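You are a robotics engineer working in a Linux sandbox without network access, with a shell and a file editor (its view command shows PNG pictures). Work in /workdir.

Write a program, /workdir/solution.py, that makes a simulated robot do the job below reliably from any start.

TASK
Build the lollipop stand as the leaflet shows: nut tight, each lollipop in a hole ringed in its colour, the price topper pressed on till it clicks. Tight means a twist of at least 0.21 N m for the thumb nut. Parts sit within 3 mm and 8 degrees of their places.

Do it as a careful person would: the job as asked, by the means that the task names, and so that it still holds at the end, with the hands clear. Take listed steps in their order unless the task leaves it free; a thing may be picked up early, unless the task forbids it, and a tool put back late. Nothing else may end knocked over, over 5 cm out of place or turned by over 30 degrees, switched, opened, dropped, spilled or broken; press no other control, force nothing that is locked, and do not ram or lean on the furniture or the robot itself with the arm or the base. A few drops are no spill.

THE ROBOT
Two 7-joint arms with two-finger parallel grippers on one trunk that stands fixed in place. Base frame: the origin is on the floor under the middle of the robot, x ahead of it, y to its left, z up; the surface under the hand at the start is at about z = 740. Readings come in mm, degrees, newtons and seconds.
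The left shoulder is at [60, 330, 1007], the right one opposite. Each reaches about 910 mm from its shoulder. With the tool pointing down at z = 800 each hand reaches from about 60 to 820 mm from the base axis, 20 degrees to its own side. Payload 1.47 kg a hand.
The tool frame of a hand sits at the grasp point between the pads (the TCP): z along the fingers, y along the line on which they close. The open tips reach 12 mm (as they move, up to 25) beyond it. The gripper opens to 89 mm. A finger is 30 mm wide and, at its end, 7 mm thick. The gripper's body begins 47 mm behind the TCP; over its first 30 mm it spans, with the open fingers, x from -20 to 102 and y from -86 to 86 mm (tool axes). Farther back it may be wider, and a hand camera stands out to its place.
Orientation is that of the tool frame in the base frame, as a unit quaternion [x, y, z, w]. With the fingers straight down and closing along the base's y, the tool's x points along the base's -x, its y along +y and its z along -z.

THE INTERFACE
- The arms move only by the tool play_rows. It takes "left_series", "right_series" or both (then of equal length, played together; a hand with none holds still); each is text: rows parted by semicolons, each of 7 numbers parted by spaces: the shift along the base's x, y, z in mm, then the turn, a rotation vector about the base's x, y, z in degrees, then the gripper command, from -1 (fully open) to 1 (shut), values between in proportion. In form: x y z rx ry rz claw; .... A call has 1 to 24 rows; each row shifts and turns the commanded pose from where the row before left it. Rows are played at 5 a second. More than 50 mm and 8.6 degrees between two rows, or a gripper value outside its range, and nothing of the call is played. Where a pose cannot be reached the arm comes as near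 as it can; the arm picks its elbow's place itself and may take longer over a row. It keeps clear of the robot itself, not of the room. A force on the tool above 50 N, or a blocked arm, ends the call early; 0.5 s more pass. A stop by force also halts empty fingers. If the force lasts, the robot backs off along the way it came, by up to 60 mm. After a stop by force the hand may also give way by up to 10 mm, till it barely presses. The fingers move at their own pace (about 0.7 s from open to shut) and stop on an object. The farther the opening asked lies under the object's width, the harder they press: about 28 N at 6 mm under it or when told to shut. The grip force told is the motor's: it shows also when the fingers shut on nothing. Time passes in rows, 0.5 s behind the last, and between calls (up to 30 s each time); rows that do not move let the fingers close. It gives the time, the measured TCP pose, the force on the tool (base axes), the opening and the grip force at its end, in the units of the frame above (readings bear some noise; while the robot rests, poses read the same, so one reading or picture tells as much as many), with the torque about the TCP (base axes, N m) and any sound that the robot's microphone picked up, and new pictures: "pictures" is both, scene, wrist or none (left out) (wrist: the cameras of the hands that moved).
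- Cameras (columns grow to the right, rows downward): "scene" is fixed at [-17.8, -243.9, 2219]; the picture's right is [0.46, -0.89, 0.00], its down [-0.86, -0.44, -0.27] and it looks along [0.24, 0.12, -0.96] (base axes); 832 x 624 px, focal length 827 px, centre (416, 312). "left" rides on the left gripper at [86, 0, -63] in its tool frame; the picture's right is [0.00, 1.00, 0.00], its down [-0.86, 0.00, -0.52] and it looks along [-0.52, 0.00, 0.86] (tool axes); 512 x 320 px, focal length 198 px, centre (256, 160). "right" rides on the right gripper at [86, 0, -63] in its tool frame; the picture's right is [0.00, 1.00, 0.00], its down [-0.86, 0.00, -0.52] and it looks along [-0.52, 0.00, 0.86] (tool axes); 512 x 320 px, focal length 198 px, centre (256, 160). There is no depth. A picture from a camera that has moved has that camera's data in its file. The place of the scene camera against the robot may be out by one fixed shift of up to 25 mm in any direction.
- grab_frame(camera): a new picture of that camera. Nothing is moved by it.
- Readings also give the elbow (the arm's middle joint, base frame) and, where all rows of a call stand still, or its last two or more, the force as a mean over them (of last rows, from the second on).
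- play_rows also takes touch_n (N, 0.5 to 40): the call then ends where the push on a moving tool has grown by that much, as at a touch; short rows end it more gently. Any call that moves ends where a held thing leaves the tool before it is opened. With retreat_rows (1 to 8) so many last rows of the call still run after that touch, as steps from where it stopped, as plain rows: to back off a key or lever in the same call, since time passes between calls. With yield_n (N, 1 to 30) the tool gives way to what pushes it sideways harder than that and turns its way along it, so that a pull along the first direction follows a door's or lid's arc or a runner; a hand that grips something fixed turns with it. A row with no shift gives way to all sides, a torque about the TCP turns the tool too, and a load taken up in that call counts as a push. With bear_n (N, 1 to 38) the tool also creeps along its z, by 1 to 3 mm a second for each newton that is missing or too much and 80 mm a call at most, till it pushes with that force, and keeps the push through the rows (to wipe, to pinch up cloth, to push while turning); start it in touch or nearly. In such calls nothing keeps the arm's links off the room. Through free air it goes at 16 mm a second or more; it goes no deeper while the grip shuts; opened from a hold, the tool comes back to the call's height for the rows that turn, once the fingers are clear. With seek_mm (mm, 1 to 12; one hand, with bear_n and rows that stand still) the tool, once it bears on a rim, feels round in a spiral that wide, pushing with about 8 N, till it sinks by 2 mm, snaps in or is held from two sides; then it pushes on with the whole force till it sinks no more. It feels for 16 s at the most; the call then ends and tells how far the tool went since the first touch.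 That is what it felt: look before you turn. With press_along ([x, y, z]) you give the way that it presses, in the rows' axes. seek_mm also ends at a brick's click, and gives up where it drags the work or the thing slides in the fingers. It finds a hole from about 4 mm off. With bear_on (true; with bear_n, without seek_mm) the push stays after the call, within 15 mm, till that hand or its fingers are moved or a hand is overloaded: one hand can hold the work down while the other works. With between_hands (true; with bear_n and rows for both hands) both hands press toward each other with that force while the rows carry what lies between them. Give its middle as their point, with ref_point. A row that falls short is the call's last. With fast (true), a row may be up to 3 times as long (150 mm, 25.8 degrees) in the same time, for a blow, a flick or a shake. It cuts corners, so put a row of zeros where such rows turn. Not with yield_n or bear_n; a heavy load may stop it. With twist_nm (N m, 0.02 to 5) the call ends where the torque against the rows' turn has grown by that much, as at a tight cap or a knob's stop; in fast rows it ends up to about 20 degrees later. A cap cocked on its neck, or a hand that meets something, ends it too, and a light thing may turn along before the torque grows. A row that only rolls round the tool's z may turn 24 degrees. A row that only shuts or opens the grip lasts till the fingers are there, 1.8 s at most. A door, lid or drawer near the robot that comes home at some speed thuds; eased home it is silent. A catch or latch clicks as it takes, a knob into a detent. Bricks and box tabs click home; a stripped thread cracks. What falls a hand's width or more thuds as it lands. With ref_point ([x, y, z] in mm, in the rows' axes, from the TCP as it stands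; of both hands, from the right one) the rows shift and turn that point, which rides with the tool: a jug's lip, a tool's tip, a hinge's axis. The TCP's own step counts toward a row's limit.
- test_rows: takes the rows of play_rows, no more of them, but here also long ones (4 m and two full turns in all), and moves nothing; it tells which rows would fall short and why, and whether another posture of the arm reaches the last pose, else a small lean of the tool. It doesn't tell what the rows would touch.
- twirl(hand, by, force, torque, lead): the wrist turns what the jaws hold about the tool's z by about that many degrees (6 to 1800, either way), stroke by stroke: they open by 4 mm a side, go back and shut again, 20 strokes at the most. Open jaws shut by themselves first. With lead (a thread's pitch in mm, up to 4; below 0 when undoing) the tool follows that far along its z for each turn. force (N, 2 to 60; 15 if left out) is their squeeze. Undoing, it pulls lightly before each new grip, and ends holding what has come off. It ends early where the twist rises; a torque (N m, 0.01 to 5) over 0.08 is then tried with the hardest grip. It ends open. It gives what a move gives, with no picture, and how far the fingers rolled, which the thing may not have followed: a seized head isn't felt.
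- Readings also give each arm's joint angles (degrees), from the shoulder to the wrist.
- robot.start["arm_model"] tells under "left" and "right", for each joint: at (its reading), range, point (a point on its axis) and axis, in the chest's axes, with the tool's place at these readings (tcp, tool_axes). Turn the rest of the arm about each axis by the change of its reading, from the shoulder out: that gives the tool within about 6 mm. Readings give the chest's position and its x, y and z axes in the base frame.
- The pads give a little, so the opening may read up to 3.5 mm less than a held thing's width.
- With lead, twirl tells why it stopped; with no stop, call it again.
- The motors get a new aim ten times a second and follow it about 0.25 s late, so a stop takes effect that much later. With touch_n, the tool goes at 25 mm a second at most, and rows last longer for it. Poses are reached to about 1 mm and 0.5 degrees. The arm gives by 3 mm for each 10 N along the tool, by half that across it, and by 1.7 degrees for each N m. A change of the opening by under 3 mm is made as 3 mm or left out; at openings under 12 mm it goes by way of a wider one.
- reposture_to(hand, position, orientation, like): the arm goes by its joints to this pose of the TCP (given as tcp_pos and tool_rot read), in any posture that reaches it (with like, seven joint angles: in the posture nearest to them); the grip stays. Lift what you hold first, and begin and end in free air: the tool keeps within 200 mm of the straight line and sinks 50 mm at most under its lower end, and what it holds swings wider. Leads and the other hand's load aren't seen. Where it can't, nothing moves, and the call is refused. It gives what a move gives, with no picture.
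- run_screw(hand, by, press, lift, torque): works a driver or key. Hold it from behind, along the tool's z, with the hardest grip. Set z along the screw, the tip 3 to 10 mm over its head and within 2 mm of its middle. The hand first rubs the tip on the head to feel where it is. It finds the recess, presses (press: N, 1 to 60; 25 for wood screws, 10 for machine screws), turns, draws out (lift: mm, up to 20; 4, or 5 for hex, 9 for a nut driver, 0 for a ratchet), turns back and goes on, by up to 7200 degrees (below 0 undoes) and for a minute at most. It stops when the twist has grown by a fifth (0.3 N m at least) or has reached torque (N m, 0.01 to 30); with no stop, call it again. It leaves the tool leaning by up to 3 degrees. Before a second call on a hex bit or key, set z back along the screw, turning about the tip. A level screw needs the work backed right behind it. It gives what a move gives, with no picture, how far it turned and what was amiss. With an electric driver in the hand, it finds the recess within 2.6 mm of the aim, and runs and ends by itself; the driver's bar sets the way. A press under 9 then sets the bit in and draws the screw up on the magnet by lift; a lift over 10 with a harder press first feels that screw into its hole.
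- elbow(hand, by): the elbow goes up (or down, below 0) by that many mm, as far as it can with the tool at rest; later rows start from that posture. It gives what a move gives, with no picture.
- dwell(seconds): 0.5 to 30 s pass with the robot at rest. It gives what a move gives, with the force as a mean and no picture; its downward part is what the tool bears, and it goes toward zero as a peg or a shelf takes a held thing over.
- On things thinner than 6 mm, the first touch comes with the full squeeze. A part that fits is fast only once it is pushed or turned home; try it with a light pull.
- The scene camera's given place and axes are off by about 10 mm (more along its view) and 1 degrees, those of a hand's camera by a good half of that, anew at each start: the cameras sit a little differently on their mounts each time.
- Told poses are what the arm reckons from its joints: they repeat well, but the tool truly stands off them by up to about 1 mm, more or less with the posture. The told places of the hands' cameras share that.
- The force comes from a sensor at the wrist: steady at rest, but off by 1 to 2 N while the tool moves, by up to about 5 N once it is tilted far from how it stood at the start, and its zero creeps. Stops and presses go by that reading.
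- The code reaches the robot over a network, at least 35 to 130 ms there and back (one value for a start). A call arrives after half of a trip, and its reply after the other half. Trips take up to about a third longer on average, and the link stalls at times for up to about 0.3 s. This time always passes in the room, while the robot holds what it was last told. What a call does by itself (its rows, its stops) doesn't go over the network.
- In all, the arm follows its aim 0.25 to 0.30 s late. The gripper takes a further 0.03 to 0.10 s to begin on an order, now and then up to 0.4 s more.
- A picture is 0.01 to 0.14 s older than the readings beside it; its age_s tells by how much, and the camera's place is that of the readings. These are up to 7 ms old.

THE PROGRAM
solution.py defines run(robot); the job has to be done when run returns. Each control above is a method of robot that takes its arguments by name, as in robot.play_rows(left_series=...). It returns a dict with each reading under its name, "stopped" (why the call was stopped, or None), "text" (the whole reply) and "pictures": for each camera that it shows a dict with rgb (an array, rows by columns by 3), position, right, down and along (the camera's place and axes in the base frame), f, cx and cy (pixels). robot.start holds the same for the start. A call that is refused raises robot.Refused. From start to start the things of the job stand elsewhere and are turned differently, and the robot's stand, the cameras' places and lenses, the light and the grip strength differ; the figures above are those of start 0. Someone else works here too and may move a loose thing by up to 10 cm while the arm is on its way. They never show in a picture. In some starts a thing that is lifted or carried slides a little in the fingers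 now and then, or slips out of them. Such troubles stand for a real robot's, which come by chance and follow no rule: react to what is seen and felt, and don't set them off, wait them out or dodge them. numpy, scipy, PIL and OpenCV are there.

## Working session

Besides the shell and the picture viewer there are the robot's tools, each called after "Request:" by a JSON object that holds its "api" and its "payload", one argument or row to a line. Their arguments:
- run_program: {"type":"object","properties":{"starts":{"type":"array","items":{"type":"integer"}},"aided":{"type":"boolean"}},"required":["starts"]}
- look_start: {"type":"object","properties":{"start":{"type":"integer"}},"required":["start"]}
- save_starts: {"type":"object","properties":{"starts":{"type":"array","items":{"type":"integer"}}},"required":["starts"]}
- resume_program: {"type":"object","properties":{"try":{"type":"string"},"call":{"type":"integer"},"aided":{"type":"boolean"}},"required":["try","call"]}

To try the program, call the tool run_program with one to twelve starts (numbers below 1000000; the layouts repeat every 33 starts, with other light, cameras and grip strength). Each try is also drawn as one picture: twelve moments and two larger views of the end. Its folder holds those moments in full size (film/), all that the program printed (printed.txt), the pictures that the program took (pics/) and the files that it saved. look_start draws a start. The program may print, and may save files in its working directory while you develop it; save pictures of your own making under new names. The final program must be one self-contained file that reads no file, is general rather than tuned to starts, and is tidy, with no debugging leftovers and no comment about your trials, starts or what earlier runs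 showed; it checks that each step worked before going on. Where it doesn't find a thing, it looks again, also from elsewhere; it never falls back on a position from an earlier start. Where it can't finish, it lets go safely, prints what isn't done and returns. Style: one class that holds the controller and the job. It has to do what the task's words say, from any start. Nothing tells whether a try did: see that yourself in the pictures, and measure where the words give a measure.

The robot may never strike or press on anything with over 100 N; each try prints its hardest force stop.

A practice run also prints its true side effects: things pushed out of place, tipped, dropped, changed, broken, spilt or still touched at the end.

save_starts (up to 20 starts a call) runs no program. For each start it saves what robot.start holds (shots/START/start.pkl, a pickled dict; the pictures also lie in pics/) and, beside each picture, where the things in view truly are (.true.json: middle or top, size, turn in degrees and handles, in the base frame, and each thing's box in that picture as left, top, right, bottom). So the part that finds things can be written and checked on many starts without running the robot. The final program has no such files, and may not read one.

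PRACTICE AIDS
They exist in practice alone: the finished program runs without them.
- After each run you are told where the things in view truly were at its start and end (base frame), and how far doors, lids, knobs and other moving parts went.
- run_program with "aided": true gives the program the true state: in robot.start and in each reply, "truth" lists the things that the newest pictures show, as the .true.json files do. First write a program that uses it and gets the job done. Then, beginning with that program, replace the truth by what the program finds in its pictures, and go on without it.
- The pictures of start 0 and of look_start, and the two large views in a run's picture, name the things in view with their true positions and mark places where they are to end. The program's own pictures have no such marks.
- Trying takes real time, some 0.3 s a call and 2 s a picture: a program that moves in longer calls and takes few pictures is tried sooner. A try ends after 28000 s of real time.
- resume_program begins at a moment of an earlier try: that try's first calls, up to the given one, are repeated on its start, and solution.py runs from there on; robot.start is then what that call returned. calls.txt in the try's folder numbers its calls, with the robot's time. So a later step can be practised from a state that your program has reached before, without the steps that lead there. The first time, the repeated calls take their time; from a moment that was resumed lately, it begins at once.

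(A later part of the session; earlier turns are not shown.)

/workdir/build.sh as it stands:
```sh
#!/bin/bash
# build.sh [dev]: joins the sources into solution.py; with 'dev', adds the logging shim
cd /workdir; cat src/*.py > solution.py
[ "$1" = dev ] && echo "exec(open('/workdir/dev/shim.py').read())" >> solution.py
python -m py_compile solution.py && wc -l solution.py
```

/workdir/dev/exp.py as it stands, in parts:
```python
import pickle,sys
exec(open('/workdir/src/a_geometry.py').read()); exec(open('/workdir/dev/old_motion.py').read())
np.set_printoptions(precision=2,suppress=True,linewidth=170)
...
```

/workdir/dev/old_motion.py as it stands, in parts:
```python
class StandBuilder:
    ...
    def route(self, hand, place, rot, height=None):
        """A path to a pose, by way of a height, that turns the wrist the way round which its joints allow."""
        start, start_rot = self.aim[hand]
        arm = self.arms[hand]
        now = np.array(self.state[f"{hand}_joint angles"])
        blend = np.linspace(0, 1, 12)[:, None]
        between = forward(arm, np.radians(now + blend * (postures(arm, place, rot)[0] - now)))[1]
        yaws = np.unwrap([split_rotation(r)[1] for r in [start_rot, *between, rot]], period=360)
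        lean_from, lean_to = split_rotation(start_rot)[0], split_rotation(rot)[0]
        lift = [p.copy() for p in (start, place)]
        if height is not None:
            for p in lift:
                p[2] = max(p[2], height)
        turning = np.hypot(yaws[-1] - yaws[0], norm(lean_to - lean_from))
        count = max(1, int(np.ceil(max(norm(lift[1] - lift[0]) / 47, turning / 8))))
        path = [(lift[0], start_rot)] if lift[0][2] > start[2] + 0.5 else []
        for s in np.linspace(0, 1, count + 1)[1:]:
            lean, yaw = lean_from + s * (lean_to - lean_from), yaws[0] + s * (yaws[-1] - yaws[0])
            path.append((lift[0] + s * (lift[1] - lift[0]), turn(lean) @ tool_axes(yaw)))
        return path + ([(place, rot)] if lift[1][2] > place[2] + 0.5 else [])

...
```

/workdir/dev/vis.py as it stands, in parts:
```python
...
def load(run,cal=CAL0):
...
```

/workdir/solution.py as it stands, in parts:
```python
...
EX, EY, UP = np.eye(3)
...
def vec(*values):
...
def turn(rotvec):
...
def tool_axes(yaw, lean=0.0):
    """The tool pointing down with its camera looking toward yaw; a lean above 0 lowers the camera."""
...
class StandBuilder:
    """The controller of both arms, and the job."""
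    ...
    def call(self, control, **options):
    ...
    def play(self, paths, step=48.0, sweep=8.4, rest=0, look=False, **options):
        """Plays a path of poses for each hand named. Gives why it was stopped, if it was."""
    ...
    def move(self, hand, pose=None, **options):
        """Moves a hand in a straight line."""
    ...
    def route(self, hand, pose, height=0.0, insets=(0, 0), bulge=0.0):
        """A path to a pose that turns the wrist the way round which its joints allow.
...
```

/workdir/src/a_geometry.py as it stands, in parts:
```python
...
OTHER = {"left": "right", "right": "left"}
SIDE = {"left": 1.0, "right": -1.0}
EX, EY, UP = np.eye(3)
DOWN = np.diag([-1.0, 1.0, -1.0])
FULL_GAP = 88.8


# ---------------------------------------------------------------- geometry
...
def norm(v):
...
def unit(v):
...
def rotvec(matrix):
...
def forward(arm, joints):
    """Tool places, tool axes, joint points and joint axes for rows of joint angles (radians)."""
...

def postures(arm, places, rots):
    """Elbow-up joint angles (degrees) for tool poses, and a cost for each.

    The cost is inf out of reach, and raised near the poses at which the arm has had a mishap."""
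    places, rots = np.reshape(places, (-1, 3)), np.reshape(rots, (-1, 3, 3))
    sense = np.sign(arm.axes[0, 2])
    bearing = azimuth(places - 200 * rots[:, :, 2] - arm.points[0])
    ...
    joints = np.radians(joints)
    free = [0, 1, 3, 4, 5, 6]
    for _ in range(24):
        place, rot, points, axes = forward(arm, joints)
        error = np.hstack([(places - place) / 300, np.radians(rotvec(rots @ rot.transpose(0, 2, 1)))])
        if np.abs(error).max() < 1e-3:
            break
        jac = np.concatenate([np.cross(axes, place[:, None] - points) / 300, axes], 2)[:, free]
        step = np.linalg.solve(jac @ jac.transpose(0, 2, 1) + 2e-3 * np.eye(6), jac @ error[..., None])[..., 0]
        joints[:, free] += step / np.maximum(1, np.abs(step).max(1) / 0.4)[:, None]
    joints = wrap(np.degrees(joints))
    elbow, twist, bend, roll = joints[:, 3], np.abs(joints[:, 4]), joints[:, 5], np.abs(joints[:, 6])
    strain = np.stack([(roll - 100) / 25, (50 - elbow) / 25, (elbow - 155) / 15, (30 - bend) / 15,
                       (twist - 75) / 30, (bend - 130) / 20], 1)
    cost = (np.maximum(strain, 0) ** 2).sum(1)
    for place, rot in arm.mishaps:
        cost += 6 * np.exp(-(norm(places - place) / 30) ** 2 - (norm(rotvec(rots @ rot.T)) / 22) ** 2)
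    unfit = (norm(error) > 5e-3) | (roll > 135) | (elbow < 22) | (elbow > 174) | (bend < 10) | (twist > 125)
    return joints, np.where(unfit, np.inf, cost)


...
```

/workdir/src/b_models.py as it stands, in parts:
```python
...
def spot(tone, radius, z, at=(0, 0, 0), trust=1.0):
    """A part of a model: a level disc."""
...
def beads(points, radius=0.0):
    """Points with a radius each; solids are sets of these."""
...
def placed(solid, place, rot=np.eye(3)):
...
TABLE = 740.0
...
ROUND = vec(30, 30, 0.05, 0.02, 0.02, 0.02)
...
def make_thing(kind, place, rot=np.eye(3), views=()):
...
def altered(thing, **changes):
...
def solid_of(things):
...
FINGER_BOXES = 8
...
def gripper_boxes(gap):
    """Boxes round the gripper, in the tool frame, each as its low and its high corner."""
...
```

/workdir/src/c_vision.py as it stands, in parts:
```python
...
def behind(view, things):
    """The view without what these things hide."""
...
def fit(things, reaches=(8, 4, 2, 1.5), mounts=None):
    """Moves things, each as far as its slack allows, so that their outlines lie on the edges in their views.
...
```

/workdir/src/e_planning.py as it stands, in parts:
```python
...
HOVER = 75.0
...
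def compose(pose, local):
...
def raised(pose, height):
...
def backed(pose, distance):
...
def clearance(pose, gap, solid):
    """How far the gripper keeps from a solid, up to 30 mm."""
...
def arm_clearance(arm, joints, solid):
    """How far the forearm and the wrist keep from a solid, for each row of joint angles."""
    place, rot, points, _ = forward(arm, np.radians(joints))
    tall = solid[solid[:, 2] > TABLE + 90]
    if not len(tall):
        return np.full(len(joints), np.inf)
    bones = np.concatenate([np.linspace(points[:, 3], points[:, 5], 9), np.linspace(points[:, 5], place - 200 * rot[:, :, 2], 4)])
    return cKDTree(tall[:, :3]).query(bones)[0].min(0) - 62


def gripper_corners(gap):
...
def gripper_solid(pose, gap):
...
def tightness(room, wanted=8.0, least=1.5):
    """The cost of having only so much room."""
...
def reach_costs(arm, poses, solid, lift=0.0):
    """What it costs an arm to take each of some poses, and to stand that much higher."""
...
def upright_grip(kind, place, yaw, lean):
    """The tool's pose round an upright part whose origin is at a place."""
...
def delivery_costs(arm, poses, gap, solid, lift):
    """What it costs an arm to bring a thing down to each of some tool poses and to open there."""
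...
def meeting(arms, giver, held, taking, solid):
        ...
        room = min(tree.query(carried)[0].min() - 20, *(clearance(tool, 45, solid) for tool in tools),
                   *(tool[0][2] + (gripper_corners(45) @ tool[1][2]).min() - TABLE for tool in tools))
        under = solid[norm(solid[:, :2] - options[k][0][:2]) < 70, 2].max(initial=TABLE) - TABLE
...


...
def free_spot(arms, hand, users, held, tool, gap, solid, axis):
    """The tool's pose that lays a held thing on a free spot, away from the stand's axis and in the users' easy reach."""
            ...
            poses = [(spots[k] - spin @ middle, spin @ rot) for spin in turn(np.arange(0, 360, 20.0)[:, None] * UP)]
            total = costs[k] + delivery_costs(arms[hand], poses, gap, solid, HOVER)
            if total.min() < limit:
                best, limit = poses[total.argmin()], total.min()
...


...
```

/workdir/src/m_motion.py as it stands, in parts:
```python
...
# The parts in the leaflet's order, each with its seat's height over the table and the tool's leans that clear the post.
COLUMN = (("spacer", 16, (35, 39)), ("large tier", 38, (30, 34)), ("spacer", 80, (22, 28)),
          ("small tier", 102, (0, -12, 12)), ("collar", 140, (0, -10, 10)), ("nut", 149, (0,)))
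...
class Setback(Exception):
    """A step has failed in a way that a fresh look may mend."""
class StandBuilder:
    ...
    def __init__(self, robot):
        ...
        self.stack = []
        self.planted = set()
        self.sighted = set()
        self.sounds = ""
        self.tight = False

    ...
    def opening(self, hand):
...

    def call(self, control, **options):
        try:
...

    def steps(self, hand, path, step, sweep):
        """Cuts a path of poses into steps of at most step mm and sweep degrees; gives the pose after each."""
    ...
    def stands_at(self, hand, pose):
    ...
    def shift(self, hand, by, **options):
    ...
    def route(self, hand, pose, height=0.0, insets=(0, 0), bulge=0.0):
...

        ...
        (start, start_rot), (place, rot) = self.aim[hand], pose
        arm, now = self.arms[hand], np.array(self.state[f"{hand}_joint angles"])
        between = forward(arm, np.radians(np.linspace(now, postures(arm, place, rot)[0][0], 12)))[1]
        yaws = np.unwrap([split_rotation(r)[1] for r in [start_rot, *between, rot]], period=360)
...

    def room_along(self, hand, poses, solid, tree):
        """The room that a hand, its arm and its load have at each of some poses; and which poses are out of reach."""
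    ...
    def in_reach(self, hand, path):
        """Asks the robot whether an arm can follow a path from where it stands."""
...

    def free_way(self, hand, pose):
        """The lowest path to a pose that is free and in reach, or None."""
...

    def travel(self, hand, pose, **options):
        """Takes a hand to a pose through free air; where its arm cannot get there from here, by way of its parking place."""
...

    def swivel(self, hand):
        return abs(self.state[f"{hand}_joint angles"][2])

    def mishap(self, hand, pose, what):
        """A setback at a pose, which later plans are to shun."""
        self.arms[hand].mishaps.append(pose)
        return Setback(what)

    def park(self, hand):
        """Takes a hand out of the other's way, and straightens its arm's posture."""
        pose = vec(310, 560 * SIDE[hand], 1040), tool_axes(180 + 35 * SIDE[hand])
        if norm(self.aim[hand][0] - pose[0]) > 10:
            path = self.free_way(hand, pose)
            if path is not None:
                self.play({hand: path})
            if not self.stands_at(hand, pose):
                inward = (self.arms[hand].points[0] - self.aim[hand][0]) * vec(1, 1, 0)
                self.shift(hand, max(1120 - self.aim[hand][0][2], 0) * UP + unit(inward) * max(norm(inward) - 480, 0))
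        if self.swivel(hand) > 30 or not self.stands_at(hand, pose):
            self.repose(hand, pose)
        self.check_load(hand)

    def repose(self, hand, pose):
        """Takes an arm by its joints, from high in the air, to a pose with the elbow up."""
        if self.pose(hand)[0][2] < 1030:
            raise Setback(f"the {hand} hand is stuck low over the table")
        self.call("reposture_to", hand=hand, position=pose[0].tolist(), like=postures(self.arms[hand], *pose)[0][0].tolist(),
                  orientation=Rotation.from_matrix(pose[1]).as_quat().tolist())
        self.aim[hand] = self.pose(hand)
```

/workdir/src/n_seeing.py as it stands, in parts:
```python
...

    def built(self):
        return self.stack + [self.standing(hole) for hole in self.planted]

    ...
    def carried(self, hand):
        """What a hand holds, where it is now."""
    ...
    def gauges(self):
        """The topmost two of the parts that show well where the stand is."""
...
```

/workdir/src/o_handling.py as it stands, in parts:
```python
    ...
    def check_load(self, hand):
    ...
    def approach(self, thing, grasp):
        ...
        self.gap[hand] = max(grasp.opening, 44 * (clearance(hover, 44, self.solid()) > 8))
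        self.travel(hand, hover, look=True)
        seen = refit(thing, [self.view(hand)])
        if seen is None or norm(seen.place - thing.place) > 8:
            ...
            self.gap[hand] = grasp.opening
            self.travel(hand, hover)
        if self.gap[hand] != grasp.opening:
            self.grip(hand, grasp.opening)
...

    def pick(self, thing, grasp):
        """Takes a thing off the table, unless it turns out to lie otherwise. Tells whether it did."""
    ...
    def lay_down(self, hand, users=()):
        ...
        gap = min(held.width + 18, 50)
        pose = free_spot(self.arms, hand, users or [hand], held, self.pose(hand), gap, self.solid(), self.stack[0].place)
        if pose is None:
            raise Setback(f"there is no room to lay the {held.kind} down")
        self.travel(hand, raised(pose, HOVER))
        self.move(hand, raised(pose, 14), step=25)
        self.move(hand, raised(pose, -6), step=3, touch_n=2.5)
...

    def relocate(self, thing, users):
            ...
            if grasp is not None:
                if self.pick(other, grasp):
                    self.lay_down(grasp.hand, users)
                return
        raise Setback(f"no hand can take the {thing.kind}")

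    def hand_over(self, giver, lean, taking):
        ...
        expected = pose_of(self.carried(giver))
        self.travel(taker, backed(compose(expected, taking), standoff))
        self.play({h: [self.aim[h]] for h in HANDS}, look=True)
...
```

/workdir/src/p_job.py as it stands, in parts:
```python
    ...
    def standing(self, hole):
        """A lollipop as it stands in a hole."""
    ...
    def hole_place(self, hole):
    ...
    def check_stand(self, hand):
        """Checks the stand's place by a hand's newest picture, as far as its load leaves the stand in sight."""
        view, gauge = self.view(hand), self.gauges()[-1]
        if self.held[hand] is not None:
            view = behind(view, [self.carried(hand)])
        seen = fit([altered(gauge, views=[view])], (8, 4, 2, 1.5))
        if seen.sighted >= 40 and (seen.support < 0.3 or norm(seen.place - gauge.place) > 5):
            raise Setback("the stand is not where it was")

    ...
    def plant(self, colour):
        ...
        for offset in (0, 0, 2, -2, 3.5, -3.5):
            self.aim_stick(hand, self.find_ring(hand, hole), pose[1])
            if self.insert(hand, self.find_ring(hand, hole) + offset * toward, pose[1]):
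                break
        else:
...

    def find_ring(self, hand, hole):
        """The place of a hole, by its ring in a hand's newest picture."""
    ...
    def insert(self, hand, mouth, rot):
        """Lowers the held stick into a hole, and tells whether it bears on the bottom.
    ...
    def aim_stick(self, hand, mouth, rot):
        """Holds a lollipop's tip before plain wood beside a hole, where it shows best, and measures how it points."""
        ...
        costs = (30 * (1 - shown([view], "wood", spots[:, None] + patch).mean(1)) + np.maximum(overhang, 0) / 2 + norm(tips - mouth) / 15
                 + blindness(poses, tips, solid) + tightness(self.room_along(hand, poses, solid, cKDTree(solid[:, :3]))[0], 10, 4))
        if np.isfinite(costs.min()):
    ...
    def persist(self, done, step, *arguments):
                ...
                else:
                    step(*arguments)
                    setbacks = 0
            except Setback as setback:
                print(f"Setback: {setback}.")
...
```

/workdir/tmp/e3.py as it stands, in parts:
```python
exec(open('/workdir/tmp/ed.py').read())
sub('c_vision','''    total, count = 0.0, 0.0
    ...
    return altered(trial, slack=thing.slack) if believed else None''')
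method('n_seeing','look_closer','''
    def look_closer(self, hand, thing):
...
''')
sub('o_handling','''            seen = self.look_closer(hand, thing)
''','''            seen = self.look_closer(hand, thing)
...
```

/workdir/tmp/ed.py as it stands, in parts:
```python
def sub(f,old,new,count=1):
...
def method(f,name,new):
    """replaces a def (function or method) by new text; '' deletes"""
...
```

View /workdir/tmp/a.png

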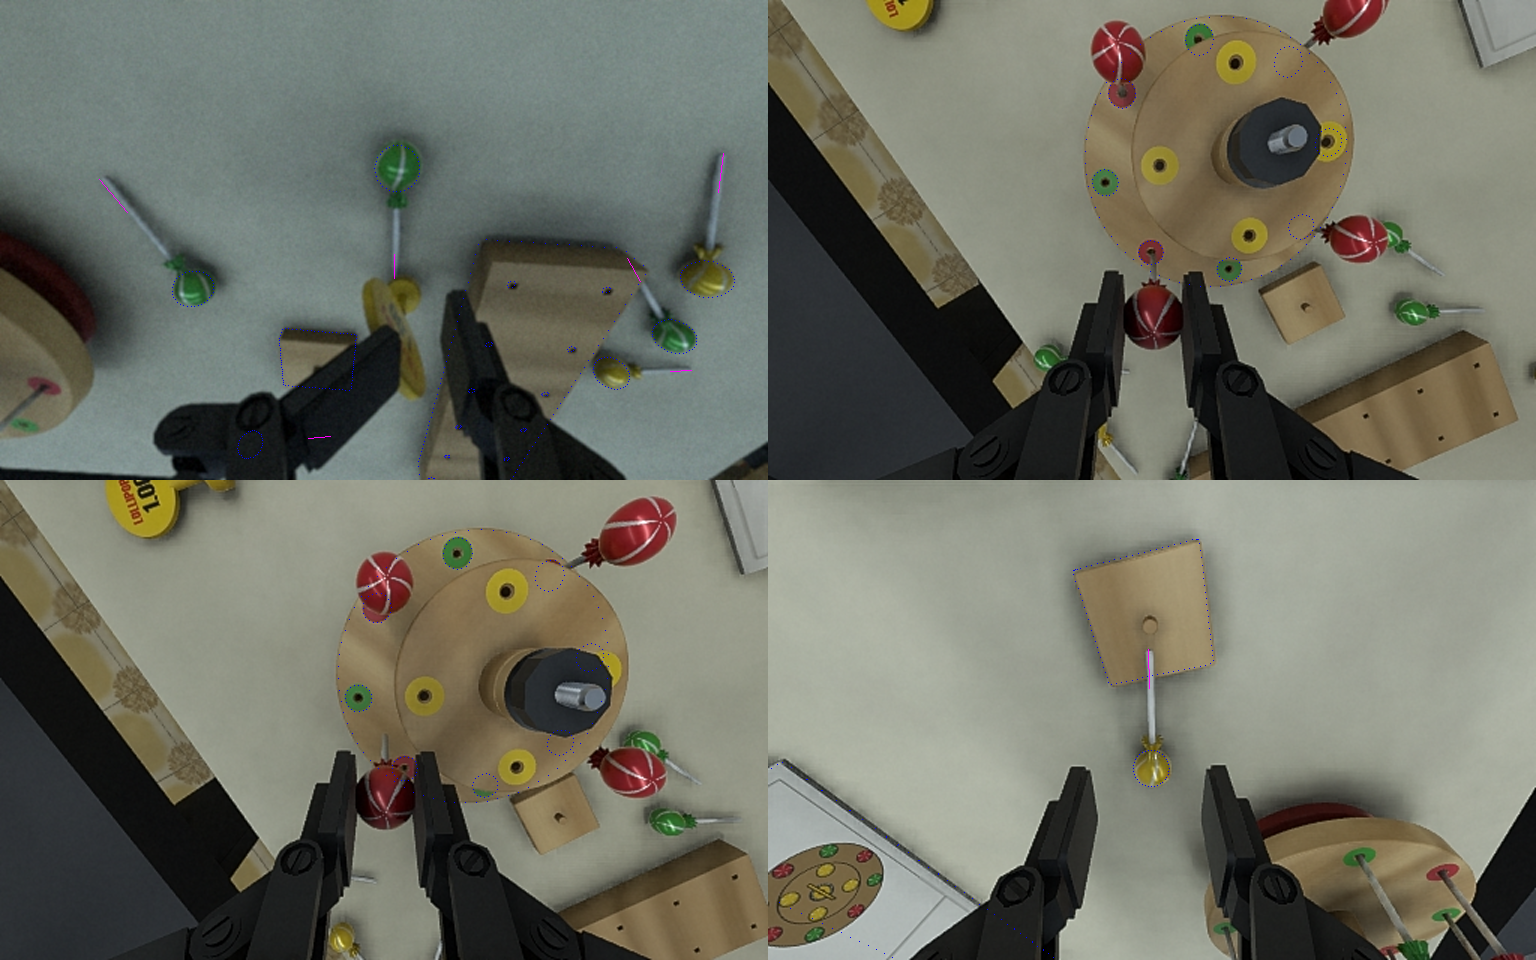

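```bash
cd /workdir; grep -n "topper\[\|=> survey" runs/028_start60/log.txt | cut -c1-130; python - <<'E'
import json,glob
for f in sorted(glob.glob('/workdir/shots/*/pics/*scene.true.json'),key=lambda f:int(f.split('/')[3])):
    T=json.load(open(f)); T=T if isinstance(T,list) else T.get('things',T)
    print(f.split('/')[3],[(t['centre'],t['size']) for t in T if 'topper' in t['name']], [round(t['centre'][2]) for t in T if 'lollipop' in t['name'] and t['centre'][2]>752])
E
```

```text
21:   => survey missing ['topper'] planted 0 mounts {'left': array([ 0.9,  1.5, -9.8,  0.6,  0.4,  0.3]), 'right': array([-2.9, -1
85:   => survey missing ['topper'] planted 0 mounts {'left': array([  1.2,   1.1, -10.1,   0.6,   0.3,   0.3]), 'right': array([-3
554:   => survey missing ['topper'] planted 3 mounts {'left': array([  1.2,   1.1, -10.1,   0.6,   0.3,   0.3]), 'right': array([-
631:   => survey missing [] planted 4 mounts {'left': array([  1.2,   1.1, -10.1,   0.6,   0.3,   0.3]), 'right': array([-3. , -1.
636:      topper[ 576.  -162.5  750.7] az-18 el-1 s0.65 st1.00
998:## pick topper[ 576.  -162.5  750.7] az-18 el-1 s0.65 grasp(left [ 579.9 -163.8  768.7] lean[ -3.6 -11.4   0. ] yaw162 o44 w25
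1000:### look_closer left topper[ 576.  -162.5  750.7] az-18 el-1 s0.65 @839
1004:   => look_closer topper[ 571.3 -190.2  751.5] az-10 el-7 s0.69 cpu0.5
1006:## pick topper[ 571.3 -190.2  751.5] az-10 el-7 s0.69 grasp(right [ 578.2 -191.4  766.2] lean[0. 0. 0.] yaw170 o44 w25.0 c0.6
1014:   => pick ['topper[-6.2 -0.  13.5] az-0 el4 s0.73'] cpu0.4
1026:   => hand_over ['topper[-12.2   0.   78.9] az0 el-80 s0.73'] cpu1.1
1321:   => survey missing [] planted 12 mounts {'left': array([  1.2,   1. , -10.1,   0.6,   0.3,   0.3]), 'right': array([-4.2, -
0 [] []
1 [] [769]
2 [] []
3 [] [768]
4 [] []
5 [] [759]
6 [] [755]
7 [] []
8 [] [762]
9 [] []
10 [] []
11 [] []
12 [] [754]
13 [] []
14 [] []
15 [] []
16 [] [767, 765]
17 [] []
18 [] [756, 759]
19 [] []
20 [] []
21 [] []
22 [] []
23 [] []
24 [] [767]
25 [] [755]
26 [] [761, 764]
27 [] []
28 [] []
29 [] [767]
30 [] []
31 [] []
32 [] [768]
33 [] []
34 [] [769]
35 [] []
36 [] [768]
```

```bash
cd /workdir; python - <<'E'
import glob,re
seen={}
for f in sorted(glob.glob('/workdir/runs/0*/log.txt')):
    s=int(f.split('start')[1].split('/')[0]); t=open(f).read()
    if not t.startswith('# survey @0'): continue
    m=re.search(r"=> survey missing (\[.*?\])",t); k=re.search(r"\n      topper(\[.*)",t[:6000])
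    seen[s%33]=(s,m and m.group(1),k and k.group(1)[:45])
for k in range(33): print(k,seen.get(k))
E
ls runs | tr '\n' ' '
```

```text
0 (33, '[]', '[287.4 135.9 753.1] az-22 el-6 s0.73 st1.00')
1 (34, '[]', '[394.9 115.1 752.1] az180 el-7 s0.63 st1.00')
2 None
3 (36, '[]', '[ 628.8 -192.8  751.3] az80 el-4 s0.68 st1.00')
4 (37, '[]', '[ 588.4 -126.   751.8] az12 el-5 s0.73 st1.00')
5 (38, '[]', '[355.4  20.1 752.4] az105 el-6 s0.72 st1.00')
6 None
7 (40, '[]', '[ 427.8 -491.9  749.9] az80 el11 s0.75 st1.00')
8 (41, '[]', '[487.2  16.  752.4] az-25 el-5 s0.69 st1.00')
9 (42, '[]', '[ 722.8 -190.1  753.8] az144 el-6 s0.70 st1.0')
10 (43, '[]', '[240.2 143.3 753.2] az31 el-5 s0.73 st1.00')
11 (44, '[]', '[572.  179.1 751.5] az51 el-6 s0.71 st1.00')
12 (45, '[]', '[ 303.  -236.8  753.7] az92 el-6 s0.64 st1.00')
13 (46, '[]', '[ 454.2 -174.8  750.3] az-60 el3 s0.70 st1.00')
14 (47, '[]', '[581.  -68.7 750.7] az-177 el9 s0.77 st1.00')
15 (48, '[]', '[ 576.2 -102.1  751.2] az3 el-5 s0.67 st1.00')
16 (49, '[]', '[ 593.2 -448.4  751.6] az62 el-5 s0.75 st1.00')
17 (50, '[]', '[ 748.1 -312.3  749.9] az-66 el-6 s0.70 st1.0')
18 (51, '[]', '[338.  196.  752.2] az-124 el-6 s0.65 st1.00')
19 (52, '[]', '[ 640.5 -270.5  751. ] az-52 el-6 s0.71 st1.0')
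20 (53, '[]', '[ 510.9 -141.4  752.6] az-9 el-7 s0.72 st1.00')
21 (54, '[]', '[ 680.4 -398.6  750.8] az138 el-5 s0.75 st1.0')
22 (55, '[]', '[282.8 -10.2 752.4] az58 el-5 s0.75 st1.00')
23 None
24 (57, '[]', '[ 350.3 -188.4  753.5] az-163 el-6 s0.55 st1.')
25 (58, '[]', '[602.2 -96.8 751.3] az117 el-1 s0.72 st1.00')
26 (59, '[]', '[ 676.1 -457.   751.3] az105 el-5 s0.77 st1.0')
27 (60, "['topper']", None)
28 (61, '[]', '[607.9 222.  751.3] az-142 el-5 s0.71 st1.00')
29 (62, '[]', '[ 656.  -195.7  751.3] az61 el-4 s0.68 st1.00')
30 (63, '[]', '[595.5 152.2 751.7] az-69 el-5 s0.71 st1.00')
31 (64, '[]', '[508.6  21.7 752. ] az-173 el-2 s0.69 st1.00')
32 (65, '[]', '[671.    2.6 754.3] az19 el-5 s0.69 st1.00')
002_start1 005_start0 006_start0 007_start0 008_start0 009_start0 010_start0 011_start0 012_start3 012_start8 013_start0 014_start3 015_start33 015_start34 015_start35 015_start36 015_start37 015_start38 015_start39 015_start40 015_start41 015_start42 015_start43 016_start34 016_start42 017_start34 018_start34 018_start36 018_start38 018_start42 019_start34 020_start34 021_start34 022_start38 022_start44 022_start45 023_start45 023_start46 023_start47 023_start48 024_start33 024_start37 024_start41 024_start43 025_start40 025_start47 025_start49 025_start50 025_start51 025_start52 025_start53 025_start54 026_start52 027_start55 027_start56 028_start40 028_start51 028_start55 028_start57 028_start58 028_start59 028_start60 028_start61 028_start62 028_start63 028_start64 028_start65 029_start62 
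```

```bash
cd /workdir; cp -r src bak/src_2130; cat src/*.py > solution.py; cat >> solution.py <<'E'

def run(robot):
    import pickle
    snap = pickle.load(open('/workdir/runs/028_start62/snap0235.pkl','rb'))
    for k in ('arm_model', 'chest position', 'chest axes'): robot.start.setdefault(k, snap['start'][k])
    b = StandBuilder(robot)
    def show(tag,h): print(tag, round(b.state['t'],1), b.state[h+'_tcp_pos'], np.round(b.state[h+'_joint angles']).astype(int).tolist(), b.state[h+'_elbow'], [l for l in b.state['text'].split('\n') if not l.startswith(('left','right','chest','t:'))])
    h='right'
    for pose in [(vec(630,-400,960),tool_axes(100,-30)),(vec(500,-100,1000),tool_axes(235,-31)),(vec(569,-40,1010),tool_axes(120,-31)),(vec(460,-150,1000),turn(-45*EX)@tool_axes(90)),(vec(310,-560,1040),tool_axes(145))]:
        b.play({h:b.route(h,pose,1000)}); show('moved',h)
        try: b.call('elbow',hand=h,by=200); show('elbow',h)
        except Setback as e: print(e)
        b.move(h); show('still',h)
E
```

```text
(no output)
```

Request:
{"api": "resume_program", "payload": {
  "try": "028_start62",
  "call": 235
}}

```text
start 62: the program ran to its end; ended at 602 s after 15 calls; force stops 0; side effects: none; picture: runs/030_start62/film.png
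truly, at the start (base frame, mm): stand foot middle [521.0, 117.0, 828.0], turned -81.0 degrees; large tier middle [708.0, 526.0, 761.0], turned -173.0 degrees; small tier middle [483.0, 425.0, 759.0], turned 20.0 degrees; spacer middle [566.0, 580.0, 751.0], turned 7.0 degrees; spacer middle [509.0, 271.0, 751.0], turned 171.0 degrees; collar middle [806.0, 314.0, 744.0], turned 105.0 degrees; red lollipop middle [636.0, -289.0, 767.0], turned 2.0 degrees; red lollipop middle [625.0, -418.0, 748.0], turned 89.0 degrees; red lollipop middle [757.0, -389.0, 748.0], turned -125.0 degrees; red lollipop middle [536.0, -62.0, 748.0], turned -140.0 degrees; green lollipop middle [724.0, -431.0, 748.0], turned -47.0 degrees; green lollipop middle [744.0, -93.0, 748.0], turned -14.0 degrees; green lollipop middle [645.0, -50.0, 748.0], turned 2.0 degrees; green lollipop middle [585.0, -259.0, 748.0], turned 72.0 degrees; yellow lollipop middle [748.0, -313.0, 748.0], turned 139.0 degrees; yellow lollipop middle [462.0, -54.0, 748.0], turned 92.0 degrees
truly, at the end (base frame, mm): stand foot middle [519.0, 115.0, 828.0], turned -78.0 degrees; large tier middle [520.0, 115.0, 799.0], turned -168.0 degrees; small tier middle [520.0, 115.0, 861.0], turned 11.0 degrees; collar middle [520.0, 115.0, 884.0], turned 105.0 degrees; red lollipop middle [636.0, -289.0, 767.0], turned 2.0 degrees; red lollipop middle [737.0, -139.0, 748.0], turned -55.0 degrees; red lollipop middle [757.0, -389.0, 748.0], turned -125.0 degrees; red lollipop middle [596.0, 132.0, 829.0], turned 106.0 degrees; green lollipop middle [724.0, -431.0, 748.0], turned -47.0 degrees; green lollipop middle [793.0, -113.0, 748.0], turned 112.0 degrees; green lollipop middle [644.0, -50.0, 748.0], turned 2.0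 degrees; green lollipop middle [585.0, -259.0, 748.0], turned 72.0 degrees; yellow lollipop middle [748.0, -313.0, 748.0], turned 139.0 degrees; yellow lollipop middle [480.0, -218.0, 748.0], turned -143.0 degrees; yellow lollipop middle [339.0, -189.0, 746.0], turned 54.0 degrees; thumb nut middle [519.0, 115.0, 896.0], turned 55.0 degrees
moved 578.7 [629.3, -401.0, 960.2] [-29, 21, 38, 99, -46, 70, 106] [203.1, -371.9, 1265.2] []
elbow 579.9 [629.2, -400.7, 960.0] [-11, 18, 17, 100, -39, 66, 102] [199.0, -342.1, 1270.2] []
still 581.5 [629.9, -399.7, 960.2] [-11, 18, 17, 100, -39, 66, 102] [199.9, -342.1, 1270.1] []
moved 586.1 [500.4, -100.6, 1000.3] [2, -13, 20, 134, 36, 36, -57] [42.8, -311.9, 1303.8] []
elbow 587.0 [500.4, -100.7, 1000.1] [2, -13, 20, 134, 36, 36, -57] [42.8, -311.9, 1303.8] []
still 587.8 [500.4, -100.8, 1000.1] [2, -13, 20, 134, 36, 36, -57] [42.8, -311.9, 1303.8] []
moved 591.6 [569.7, -39.9, 1009.4] [19, 29, 31, 78, -43, 89, 114] [221.0, -245.1, 1242.1] []
elbow 592.9 [569.4, -39.4, 1009.8] [36, 26, 8, 80, -34, 84, 109] [197.1, -221.9, 1247.9] []
still 593.7 [569.4, -39.4, 1009.6] [36, 26, 8, 80, -34, 84, 109] [197.1, -222.9, 1247.9] []
moved 595.3 [459.9, -149.5, 1000.4] [39, 15, 4, 98, -32, 100, 137] [155.0, -249.1, 1276.8] []
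elbow 596.2 [460.4, -149.0, 1000.2] [39, 15, 4, 98, -32, 100, 137] [155.0, -248.0, 1276.9] []
still 597.0 [460.4, -149.0, 1000.2] [39, 15, 4, 98, -32, 100, 137] [155.0, -248.0, 1276.9] []
moved 599.6 [309.8, -559.1, 1039.6] [26, -48, -48, 128, -33, 89, 25] [-97.1, -449.0, 1230.1] []
elbow 601.1 [310.2, -558.6, 1039.4] [-14, -30, -22, 130, -12, 78, 4] [-45.8, -325.1, 1285.0] []
still 601.9 [310.0, -558.9, 1039.8] [-14, -30, -23, 130, -12, 78, 4] [-45.8, -325.1, 1285.0] []
```

```bash
cd /workdir; cat > tmp/x.py <<'E'
exec(open('/workdir/tmp/t1.py').read())
foot=make_thing('foot',vec(0,0,TABLE)); post=solid_of([foot]); post=post[post[:,3]>0]
for kind,seat,leans in COLUMN:
    for lean in sorted({*leans,leans[0]+3,leans[0]+5,leans[0]+9}):
        pose=upright_grip(kind,foot.place+seat*UP,0,lean)
        low,high=gripper_boxes(40)[FINGER_BOXES:].transpose(1,0,2); local=(post[:,:3]-pose[0])@pose[1]
        d=norm(np.maximum(np.maximum(low-local[:,None],local[:,None]-high),0))-post[:,3:]
        print(kind,seat,lean,round(d.min(),1),end=' | ')
    print()
E
python tmp/x.py; grep -h -A9 "lower .* 80 " runs/028_start*/log.txt | grep -v touch_n | grep " g[45][0-9]" | cut -c1-110
```

```text
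spacer 16 35 7.4 | spacer 16 38 13.7 | spacer 16 39 15.7 | spacer 16 40 17.8 | spacer 16 44 26.0 | 
large tier 38 30 8.1 | large tier 38 33 11.5 | large tier 38 34 12.7 | large tier 38 35 14.0 | large tier 38 39 20.0 | 
spacer 80 22 1.8 | spacer 80 25 5.7 | spacer 80 27 8.2 | spacer 80 28 9.5 | spacer 80 31 13.3 | 
small tier 102 -12 20.1 | small tier 102 0 16.8 | small tier 102 3 17.6 | small tier 102 5 18.2 | small tier 102 9 19.6 | small tier 102 12 20.8 | 
collar 140 -10 39.3 | collar 140 0 36.8 | collar 140 3 37.6 | collar 140 5 38.2 | collar 140 9 39.4 | collar 140 10 39.7 | 
nut 149 0 45.8 | nut 149 3 46.6 | nut 149 5 47.1 | nut 149 9 48.2 | 
    90  181.7  r1   l [497.4,1.4,849.7] g50.4 F[0.3,0.4,0.2] J[29,40,16,80,-17,84,-12] e1199 
    81  195.8  r1   l [559.3,75.6,849.5] g50.4 F[0.0,0.3,-0.2] J[38,30,-23,99,37,65,57] e1235 
    79  198.3  r1   l [389.1,-2.6,849.3] g49.2 F[0.2,0.7,-0.4] J[54,13,0,122,-27,54,-58] e1281 stops so far: 1
    80  200.2  r6  [pic] l [389.4,-2.2,961.6] g50.4 F[-0.1,0.3,-0.2] J[53,4,2,114,-23,70,-65] e1296 stops so f
   121  306.2  r1   l [566.6,120.4,850.3] g49.6 F[-0.8,-0.4,0.1] J[-16,24,34,115,13,40,95] e1258 
   122  308.0  r6  [pic] l [566.6,120.7,960.7] g49.9 F[-0.8,-0.1,-0.2] J[-17,13,35,108,16,56,97] e1282 
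    82  173.3  r1   l [527.4,119.0,849.7] g49.6 F[0.2,0.0,-0.2] J[11,27,9,100,11,68,44] e1245 
   125  265.7  r1   l [532.3,191.4,851.2] g50.4 F[-0.9,0.2,-0.1] J[-20,35,52,102,-41,80,-21] e1228 
   126  267.5  r6  [pic] l [531.5,191.5,960.5] g50.4 F[-1.4,-0.1,-0.2] J[-21,26,55,94,-33,91,-28] e1257 
    85  161.9  r1   l [597.9,199.2,849.5] g50.2 F[0.3,0.2,-0.4] J[4,21,3,113,29,43,86] e1263 
```

```bash
cd /workdir; cat tmp/ed.py; cat > tmp/e1.py <<'E'
exec(open('/workdir/tmp/ed.py').read())
# kinematics
sub('a_geometry','''FULL_GAP = 88.8
''','''FULL_GAP = 88.8
WRIST = 247.0
''')
sub('a_geometry','''def postures(arm, places, rots):''','''def nearer(arm, joints, places, rots, free=slice(7)):
    """Moves rows of joint angles (radians) by one least step toward tool poses; gives how far off they were."""
    place, rot, points, axes = forward(arm, joints)
    error = np.hstack([(places - place) / 300, np.radians(rotvec(rots @ rot.transpose(0, 2, 1)))])
    jac = np.concatenate([np.cross(axes, place[:, None] - points) / 300, axes], 2)[:, free]
    step = np.linalg.solve(jac @ jac.transpose(0, 2, 1) + 2e-3 * np.eye(jac.shape[1]), jac @ error[..., None])[..., 0]
    joints[:, free] += step / np.maximum(1, np.abs(step).max(1) / 0.4)[:, None]
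    return norm(error)


def tracked(arm, start, poses):
    """The joint angles (degrees) that an arm goes through as it follows some poses with the least motion."""
    joints, rows = np.radians([start]), []
    for place, rot in poses:
        for _ in range(2):
            nearer(arm, joints, place, rot)
        rows.append(np.degrees(joints[0]))
    return np.array(rows)


def postures(arm, places, rots):''')
sub('a_geometry','''    free = [0, 1, 3, 4, 5, 6]
    for _ in range(24):
        place, rot, points, axes = forward(arm, joints)
        error = np.hstack([(places - place) / 300, np.radians(rotvec(rots @ rot.transpose(0, 2, 1)))])
        if np.abs(error).max() < 1e-3:
            break
        jac = np.concatenate([np.cross(axes, place[:, None] - points) / 300, axes], 2)[:, free]
        step = np.linalg.solve(jac @ jac.transpose(0, 2, 1) + 2e-3 * np.eye(6), jac @ error[..., None])[..., 0]
        joints[:, free] += step / np.maximum(1, np.abs(step).max(1) / 0.4)[:, None]
''','''    for _ in range(24):
        error = nearer(arm, joints, places, rots, [0, 1, 3, 4, 5, 6])
        if error.max() < 1e-3:
            break
''')
sub('a_geometry','''    strain = np.stack([(roll - 100) / 25, (50 - elbow) / 25, (elbow - 155) / 15, (30 - bend) / 15,
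                       (twist - 75) / 30, (bend - 130) / 20], 1)''','''    other_arm = arm.points[0, :2] * vec(1, -1)
    apart_by = np.minimum(norm(places[:, :2] - other_arm), norm((places - WRIST * rots[:, :, 2])[:, :2] - other_arm))
    strain = np.stack([(roll - 100) / 25, (50 - elbow) / 25, (elbow - 155) / 15, (30 - bend) / 15,
                       (twist - 75) / 30, (bend - 130) / 20, (290 - apart_by) / 25], 1)''')
sub('a_geometry','''    unfit = (norm(error) > 5e-3) | (roll > 135) | (elbow < 22) | (elbow > 174) | (bend < 10) | (twist > 125)''',
'''    unfit = (error > 5e-3) | (roll > 135) | (elbow < 22) | (elbow > 174) | (bend < 10) | (twist > 125) | (apart_by < 230)''')
sub('e_planning','''    place, rot, points, _ = forward(arm, np.radians(joints))
    tall = solid[solid[:, 2] > TABLE + 90]
    if not len(tall):
        return np.full(len(joints), np.inf)
    bones = np.concatenate([np.linspace(points[:, 3], points[:, 5], 9), np.linspace(points[:, 5], place - 200 * rot[:, :, 2], 4)])
    return cKDTree(tall[:, :3]).query(bones)[0].min(0) - 62
''','''    place, rot, points, axes = forward(arm, np.radians(joints))
    tall = solid[solid[:, 2] > TABLE + 90]
    if not len(tall):
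        return np.full(len(joints), np.inf)
    elbow, wrist, wrist_axis = points[:, 3], points[:, 5], axes[:, 5]
    bones = [np.linspace(elbow, wrist + side * wrist_axis, 12) for side in (-45, 0, 45)]
    bones.append(np.linspace(wrist, place - 200 * rot[:, :, 2], 4))
    away, nearest = cKDTree(tall[:, :3]).query(np.concatenate(bones))
    return (away - tall[nearest, 3]).min(0) - 52
''')
sub('e_planning','''                   *(tool[0][2] + (gripper_corners(45) @ tool[1][2]).min() - TABLE for tool in tools))''',
'''                   *(tool[0][2] + (gripper_corners(45) @ tool[1][2]).min() - TABLE for tool in tools),
                   *(tree.query(backed(tool, WRIST)[0])[0] - 125 for tool in tools))''')
sub('e_planning','''            total = costs[k] + delivery_costs(arms[hand], poses, gap, solid, HOVER)
            if total.min() < limit:''','''            retaking = [(vec(*spots[k, :2], TABLE + 26), tool_axes(yaw)) for yaw in (0, 180)]
            total = costs[k] + delivery_costs(arms[hand], poses, gap, solid, HOVER)
            total += sum(min(reach_costs(arms[user], retaking, solid).min(), 20) for user in users)
            if total.min() < limit:''')
# motion
method('m_motion','room_along','''    def room_at(self, hand, poses, solid, tree):
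        """The room that a hand and its load have at each of some poses."""
        gaps = {self.gap[hand], self.opening(hand)} if self.held[hand] is None else {self.opening(hand)}
        room = np.array([min(clearance(pose, gap, solid) for gap in gaps) for pose in poses])
        if self.held[hand] is not None:
            load = solid_of([self.held[hand]])
            load = load[::len(load) // 150 + 1]
            for k, pose in enumerate(poses):
                body = placed(load, *pose)
                away, nearest = tree.query(body[:, :3])
                room[k] = min(room[k], (np.minimum(away - solid[nearest, 3], body[:, 2] - TABLE) - body[:, 3]).min())
        return room
''')
method('m_motion','free_way','''    def free_way(self, hand, pose, onward=()):
        """The lowest path to a pose that is free and in reach, or None. The arm must have room for onward poses too."""
        arm, now, other = self.arms[hand], self.joints(hand), OTHER[hand]
        solid = np.r_[self.solid(), gripper_solid(self.pose(other), self.opening(other)),
                      solid_of([self.carried(other)] if self.held[other] is not None else [])]
        tree = cKDTree(solid[:, :3])
        wanted = min(19, *self.room_at(hand, [self.aim[hand], pose], solid, tree), *arm_clearance(arm, [now], solid)) - 1
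        low = min(self.aim[hand][0][2], pose[0][2])
        ways = [()] + [(height, insets, bulge) for bulge in (0, 110) for height in range(880, 1200, 55) if height > low
                       for insets in ((0.3, 0.3), (0, 0), (0, 0.6), (0.6, 0))]
        best, limit = None, np.inf
        for rank, way in enumerate(ways):
            if 0.05 * rank >= limit:
                break
            path = self.route(hand, pose, *way)
            poses = self.steps(hand, path, 24, 9)
            joints = tracked(arm, now, self.steps(hand, [*path, *onward], 24, 9))
            room = min(*self.room_at(hand, poses, solid, tree), *arm_clearance(arm, joints, solid))
            beyond = np.isinf(postures(arm, *(np.array(part) for part in zip(*poses)))[1])
            cost = 0.05 * rank + 0.3 * beyond.sum() + max(wanted - room, 0) * 0.5
            if cost < limit and room > min(wanted, 3) and self.in_reach(hand, path):
                best, limit = path, cost
        return best
''')
method('m_motion','travel','''    def travel(self, hand, pose, *onward, **options):
        """Takes a hand to a pose through free air; where its arm cannot get there from here, by way of its parking place."""
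        for detour in (self.swivel(hand) > 90 and self.held[hand] is None, True):
            if detour:
                self.park(hand)
            self.raise_elbow(hand)
            path = self.free_way(hand, pose, onward)
            if path is not None:
                stopped = self.play({hand: path}, **options)
                self.check_load(hand)
                if stopped:
                    raise self.mishap(hand, pose, f"the {hand} hand met something on its way")
                if self.stands_at(hand, pose):
                    return
        raise self.mishap(hand, pose, f"the {hand} hand finds no way to where it is needed")
''')
method('m_motion','swivel','''    def swivel(self, hand):
        return abs(self.joints(hand)[2])

    def raise_elbow(self, hand):
        """Brings up an elbow that has sunk to the side."""
        if 30 < self.swivel(hand) <= 90:
            self.call("elbow", hand=hand, by=300)
''')
sub('m_motion','''    def call(self, control''','''    def joints(self, hand):
        return np.array(self.state[f"{hand}_joint angles"])

    def call(self, control''')
sub('m_motion','''        arm, now = self.arms[hand], np.array(self.state[f"{hand}_joint angles"])
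        between = forward(arm, np.radians(np.linspace(now, postures(arm, place, rot)[0][0], 12)))[1]''','''        arm = self.arms[hand]
        between = forward(arm, np.radians(np.linspace(self.joints(hand), postures(arm, place, rot)[0][0], 12)))[1]''')
method('m_motion','park','''    def park(self, hand):
        """Takes a hand out of the other's way, and straightens its arm's posture."""
        pose = vec(310, 560 * SIDE[hand], 1040), tool_axes(180 + 35 * SIDE[hand])
        if norm(self.aim[hand][0] - pose[0]) > 10:
            self.raise_elbow(hand)
            path = self.free_way(hand, pose)
            if path is not None:
                self.play({hand: path})
            if not self.stands_at(hand, pose):
                inward = (self.arms[hand].points[0] - self.aim[hand][0]) * vec(1, 1, 0)
                self.shift(hand, max(1120 - self.aim[hand][0][2], 0) * UP + unit(inward) * max(norm(inward) - 480, 0))
        self.raise_elbow(hand)
        if self.swivel(hand) > 45 or not self.stands_at(hand, pose):
            self.repose(hand, pose)
        self.check_load(hand)
''')
method('m_motion','repose','''    def repose(self, hand, pose):
        """Takes an arm by its joints, from high in the air, to a pose with the elbow up."""
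        if self.pose(hand)[0][2] < 1030:
            raise Setback(f"the {hand} hand is stuck low over the table")
        try:
            self.call("reposture_to", hand=hand, position=pose[0].tolist(), like=postures(self.arms[hand], *pose)[0][0].tolist(),
                      orientation=Rotation.from_matrix(pose[1]).as_quat().tolist())
        except Setback:
            if not self.stands_at(hand, pose):
                raise
        self.aim[hand] = self.pose(hand)
''')
sub('m_motion','("spacer", 80, (22, 28))','("spacer", 80, (27, 31))')
sub('m_motion','''        self.planted = set()
''','''        self.planted = set()
        self.vacated = []
''')
# handling
sub('o_handling','''        self.travel(hand, hover, look=True)
        seen = refit''','''        self.travel(hand, hover, grasp.pose, look=True)
        seen = refit''')
sub('o_handling','''            self.travel(hand, hover)
''','''            self.travel(hand, hover, grasp.pose)
''')
sub('o_handling','''        pose = free_spot(self.arms, hand, users or [hand], held, self.pose(hand), gap, self.solid(), self.stack[0].place)''',
'''        solid = np.r_[self.solid(), solid_of(self.vacated)]
        pose = free_spot(self.arms, hand, users or [hand], held, self.pose(hand), gap, solid, self.stack[0].place)''')
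sub('o_handling','''        self.travel(hand, raised(pose, HOVER))
        self.move(hand, raised(pose, 14)''','''        self.travel(hand, raised(pose, HOVER), pose)
        self.move(hand, raised(pose, 14)''')
sub('o_handling','''                if self.pick(other, grasp):
                    self.lay_down''','''                if self.pick(other, grasp):
                    self.vacated.append(other)
                    self.lay_down''')
sub('o_handling','''        self.travel(taker, backed(compose(expected, taking), standoff))''','''        self.travel(taker, backed(compose(expected, taking), standoff), compose(expected, taking))''')
sub('p_job','''                    step(*arguments)
                    setbacks = 0
''','''                    step(*arguments)
                    setbacks, self.vacated = 0, []
''')
sub('p_job','tightness(self.room_along(hand, poses, solid, cKDTree(solid[:, :3]))[0], 10, 4))','tightness(self.room_at(hand, poses, solid, cKDTree(solid[:, :3])), 10, 4))')
sub('p_job','''            self.aim_stick(hand, self.find_ring(hand, hole), pose[1])
            if self.insert(hand, self.find_ring(hand, hole) + offset * toward, pose[1]):
''','''            views = [self.view_past_load(hand)]
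            self.aim_stick(hand, self.find_ring(hole, views), pose[1])
            if self.insert(hand, self.find_ring(hole, views + [self.view_past_load(hand)]) + offset * toward, pose[1]):
''')
method('p_job','find_ring','''    def find_ring(self, hole, views):
        """The place of a hole, by its ring in some views."""
        lollipop = self.standing(hole)
        ring = fit([altered(lollipop, place=self.hole_place(hole), rot=np.eye(3), parts=[spot(lollipop.kind, 9.25, 0)],
                            solid=beads(0 * UP), slack=ROUND, views=views)], (7, 4, 2, 1.5))
        if ring.support < 0.4:
            raise Setback(f"the {lollipop.kind} ring is not where it was")
        return ring.place
''')
sub('p_job','''        view, gauge = self.view(hand), self.gauges()[-1]
        if self.held[hand] is not None:
            view = behind(view, [self.carried(hand)])
        seen = fit([altered(gauge, views=[view])], (8, 4, 2, 1.5))
''','''        gauge = self.gauges()[-1]
        seen = fit([altered(gauge, views=[self.view_past_load(hand)])], (8, 4, 2, 1.5))
''')
sub('n_seeing','''    def built(self):''','''    def view_past_load(self, hand):
        return behind(self.view(hand), [self.carried(hand)] if self.held[hand] is not None else [])

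    def built(self):''')
E
python tmp/e1.py; ./build.sh dev; grep -n "room_along" src/*
```

```text
def sub(f,old,new,count=1):
    p='/workdir/'+(f if '/' in f else 'src/'+f+'.py'); s=open(p).read()
    assert old in s, (f,old[:70])
    assert count!=1 or s.count(old)==1, ('many',f,old[:70])
    open(p,'w').write(s.replace(old,new))
def method(f,name,new):
    """replaces a def (function or method) by new text; '' deletes"""
    import re
    p='/workdir/src/'+f+'.py'; L=open(p).read().split('\n')
    i=[k for k,l in enumerate(L) if re.match(r'\s{0,4}def %s\('%name,l)]; assert len(i)==1,(name,i); i=i[0]
    ind=len(L[i])-len(L[i].lstrip()); j=i+1
    while j<len(L) and (not L[j].strip() or len(L[j])-len(L[j].lstrip())>ind): j+=1
    k=j
    while not L[k-1].strip(): k-=1
    L[i:(k if new else j)]=new.strip('\n').split('\n') if new else []
    open(p,'w').write('\n'.join(L).rstrip('\n')+'\n')
2163 solution.py
```

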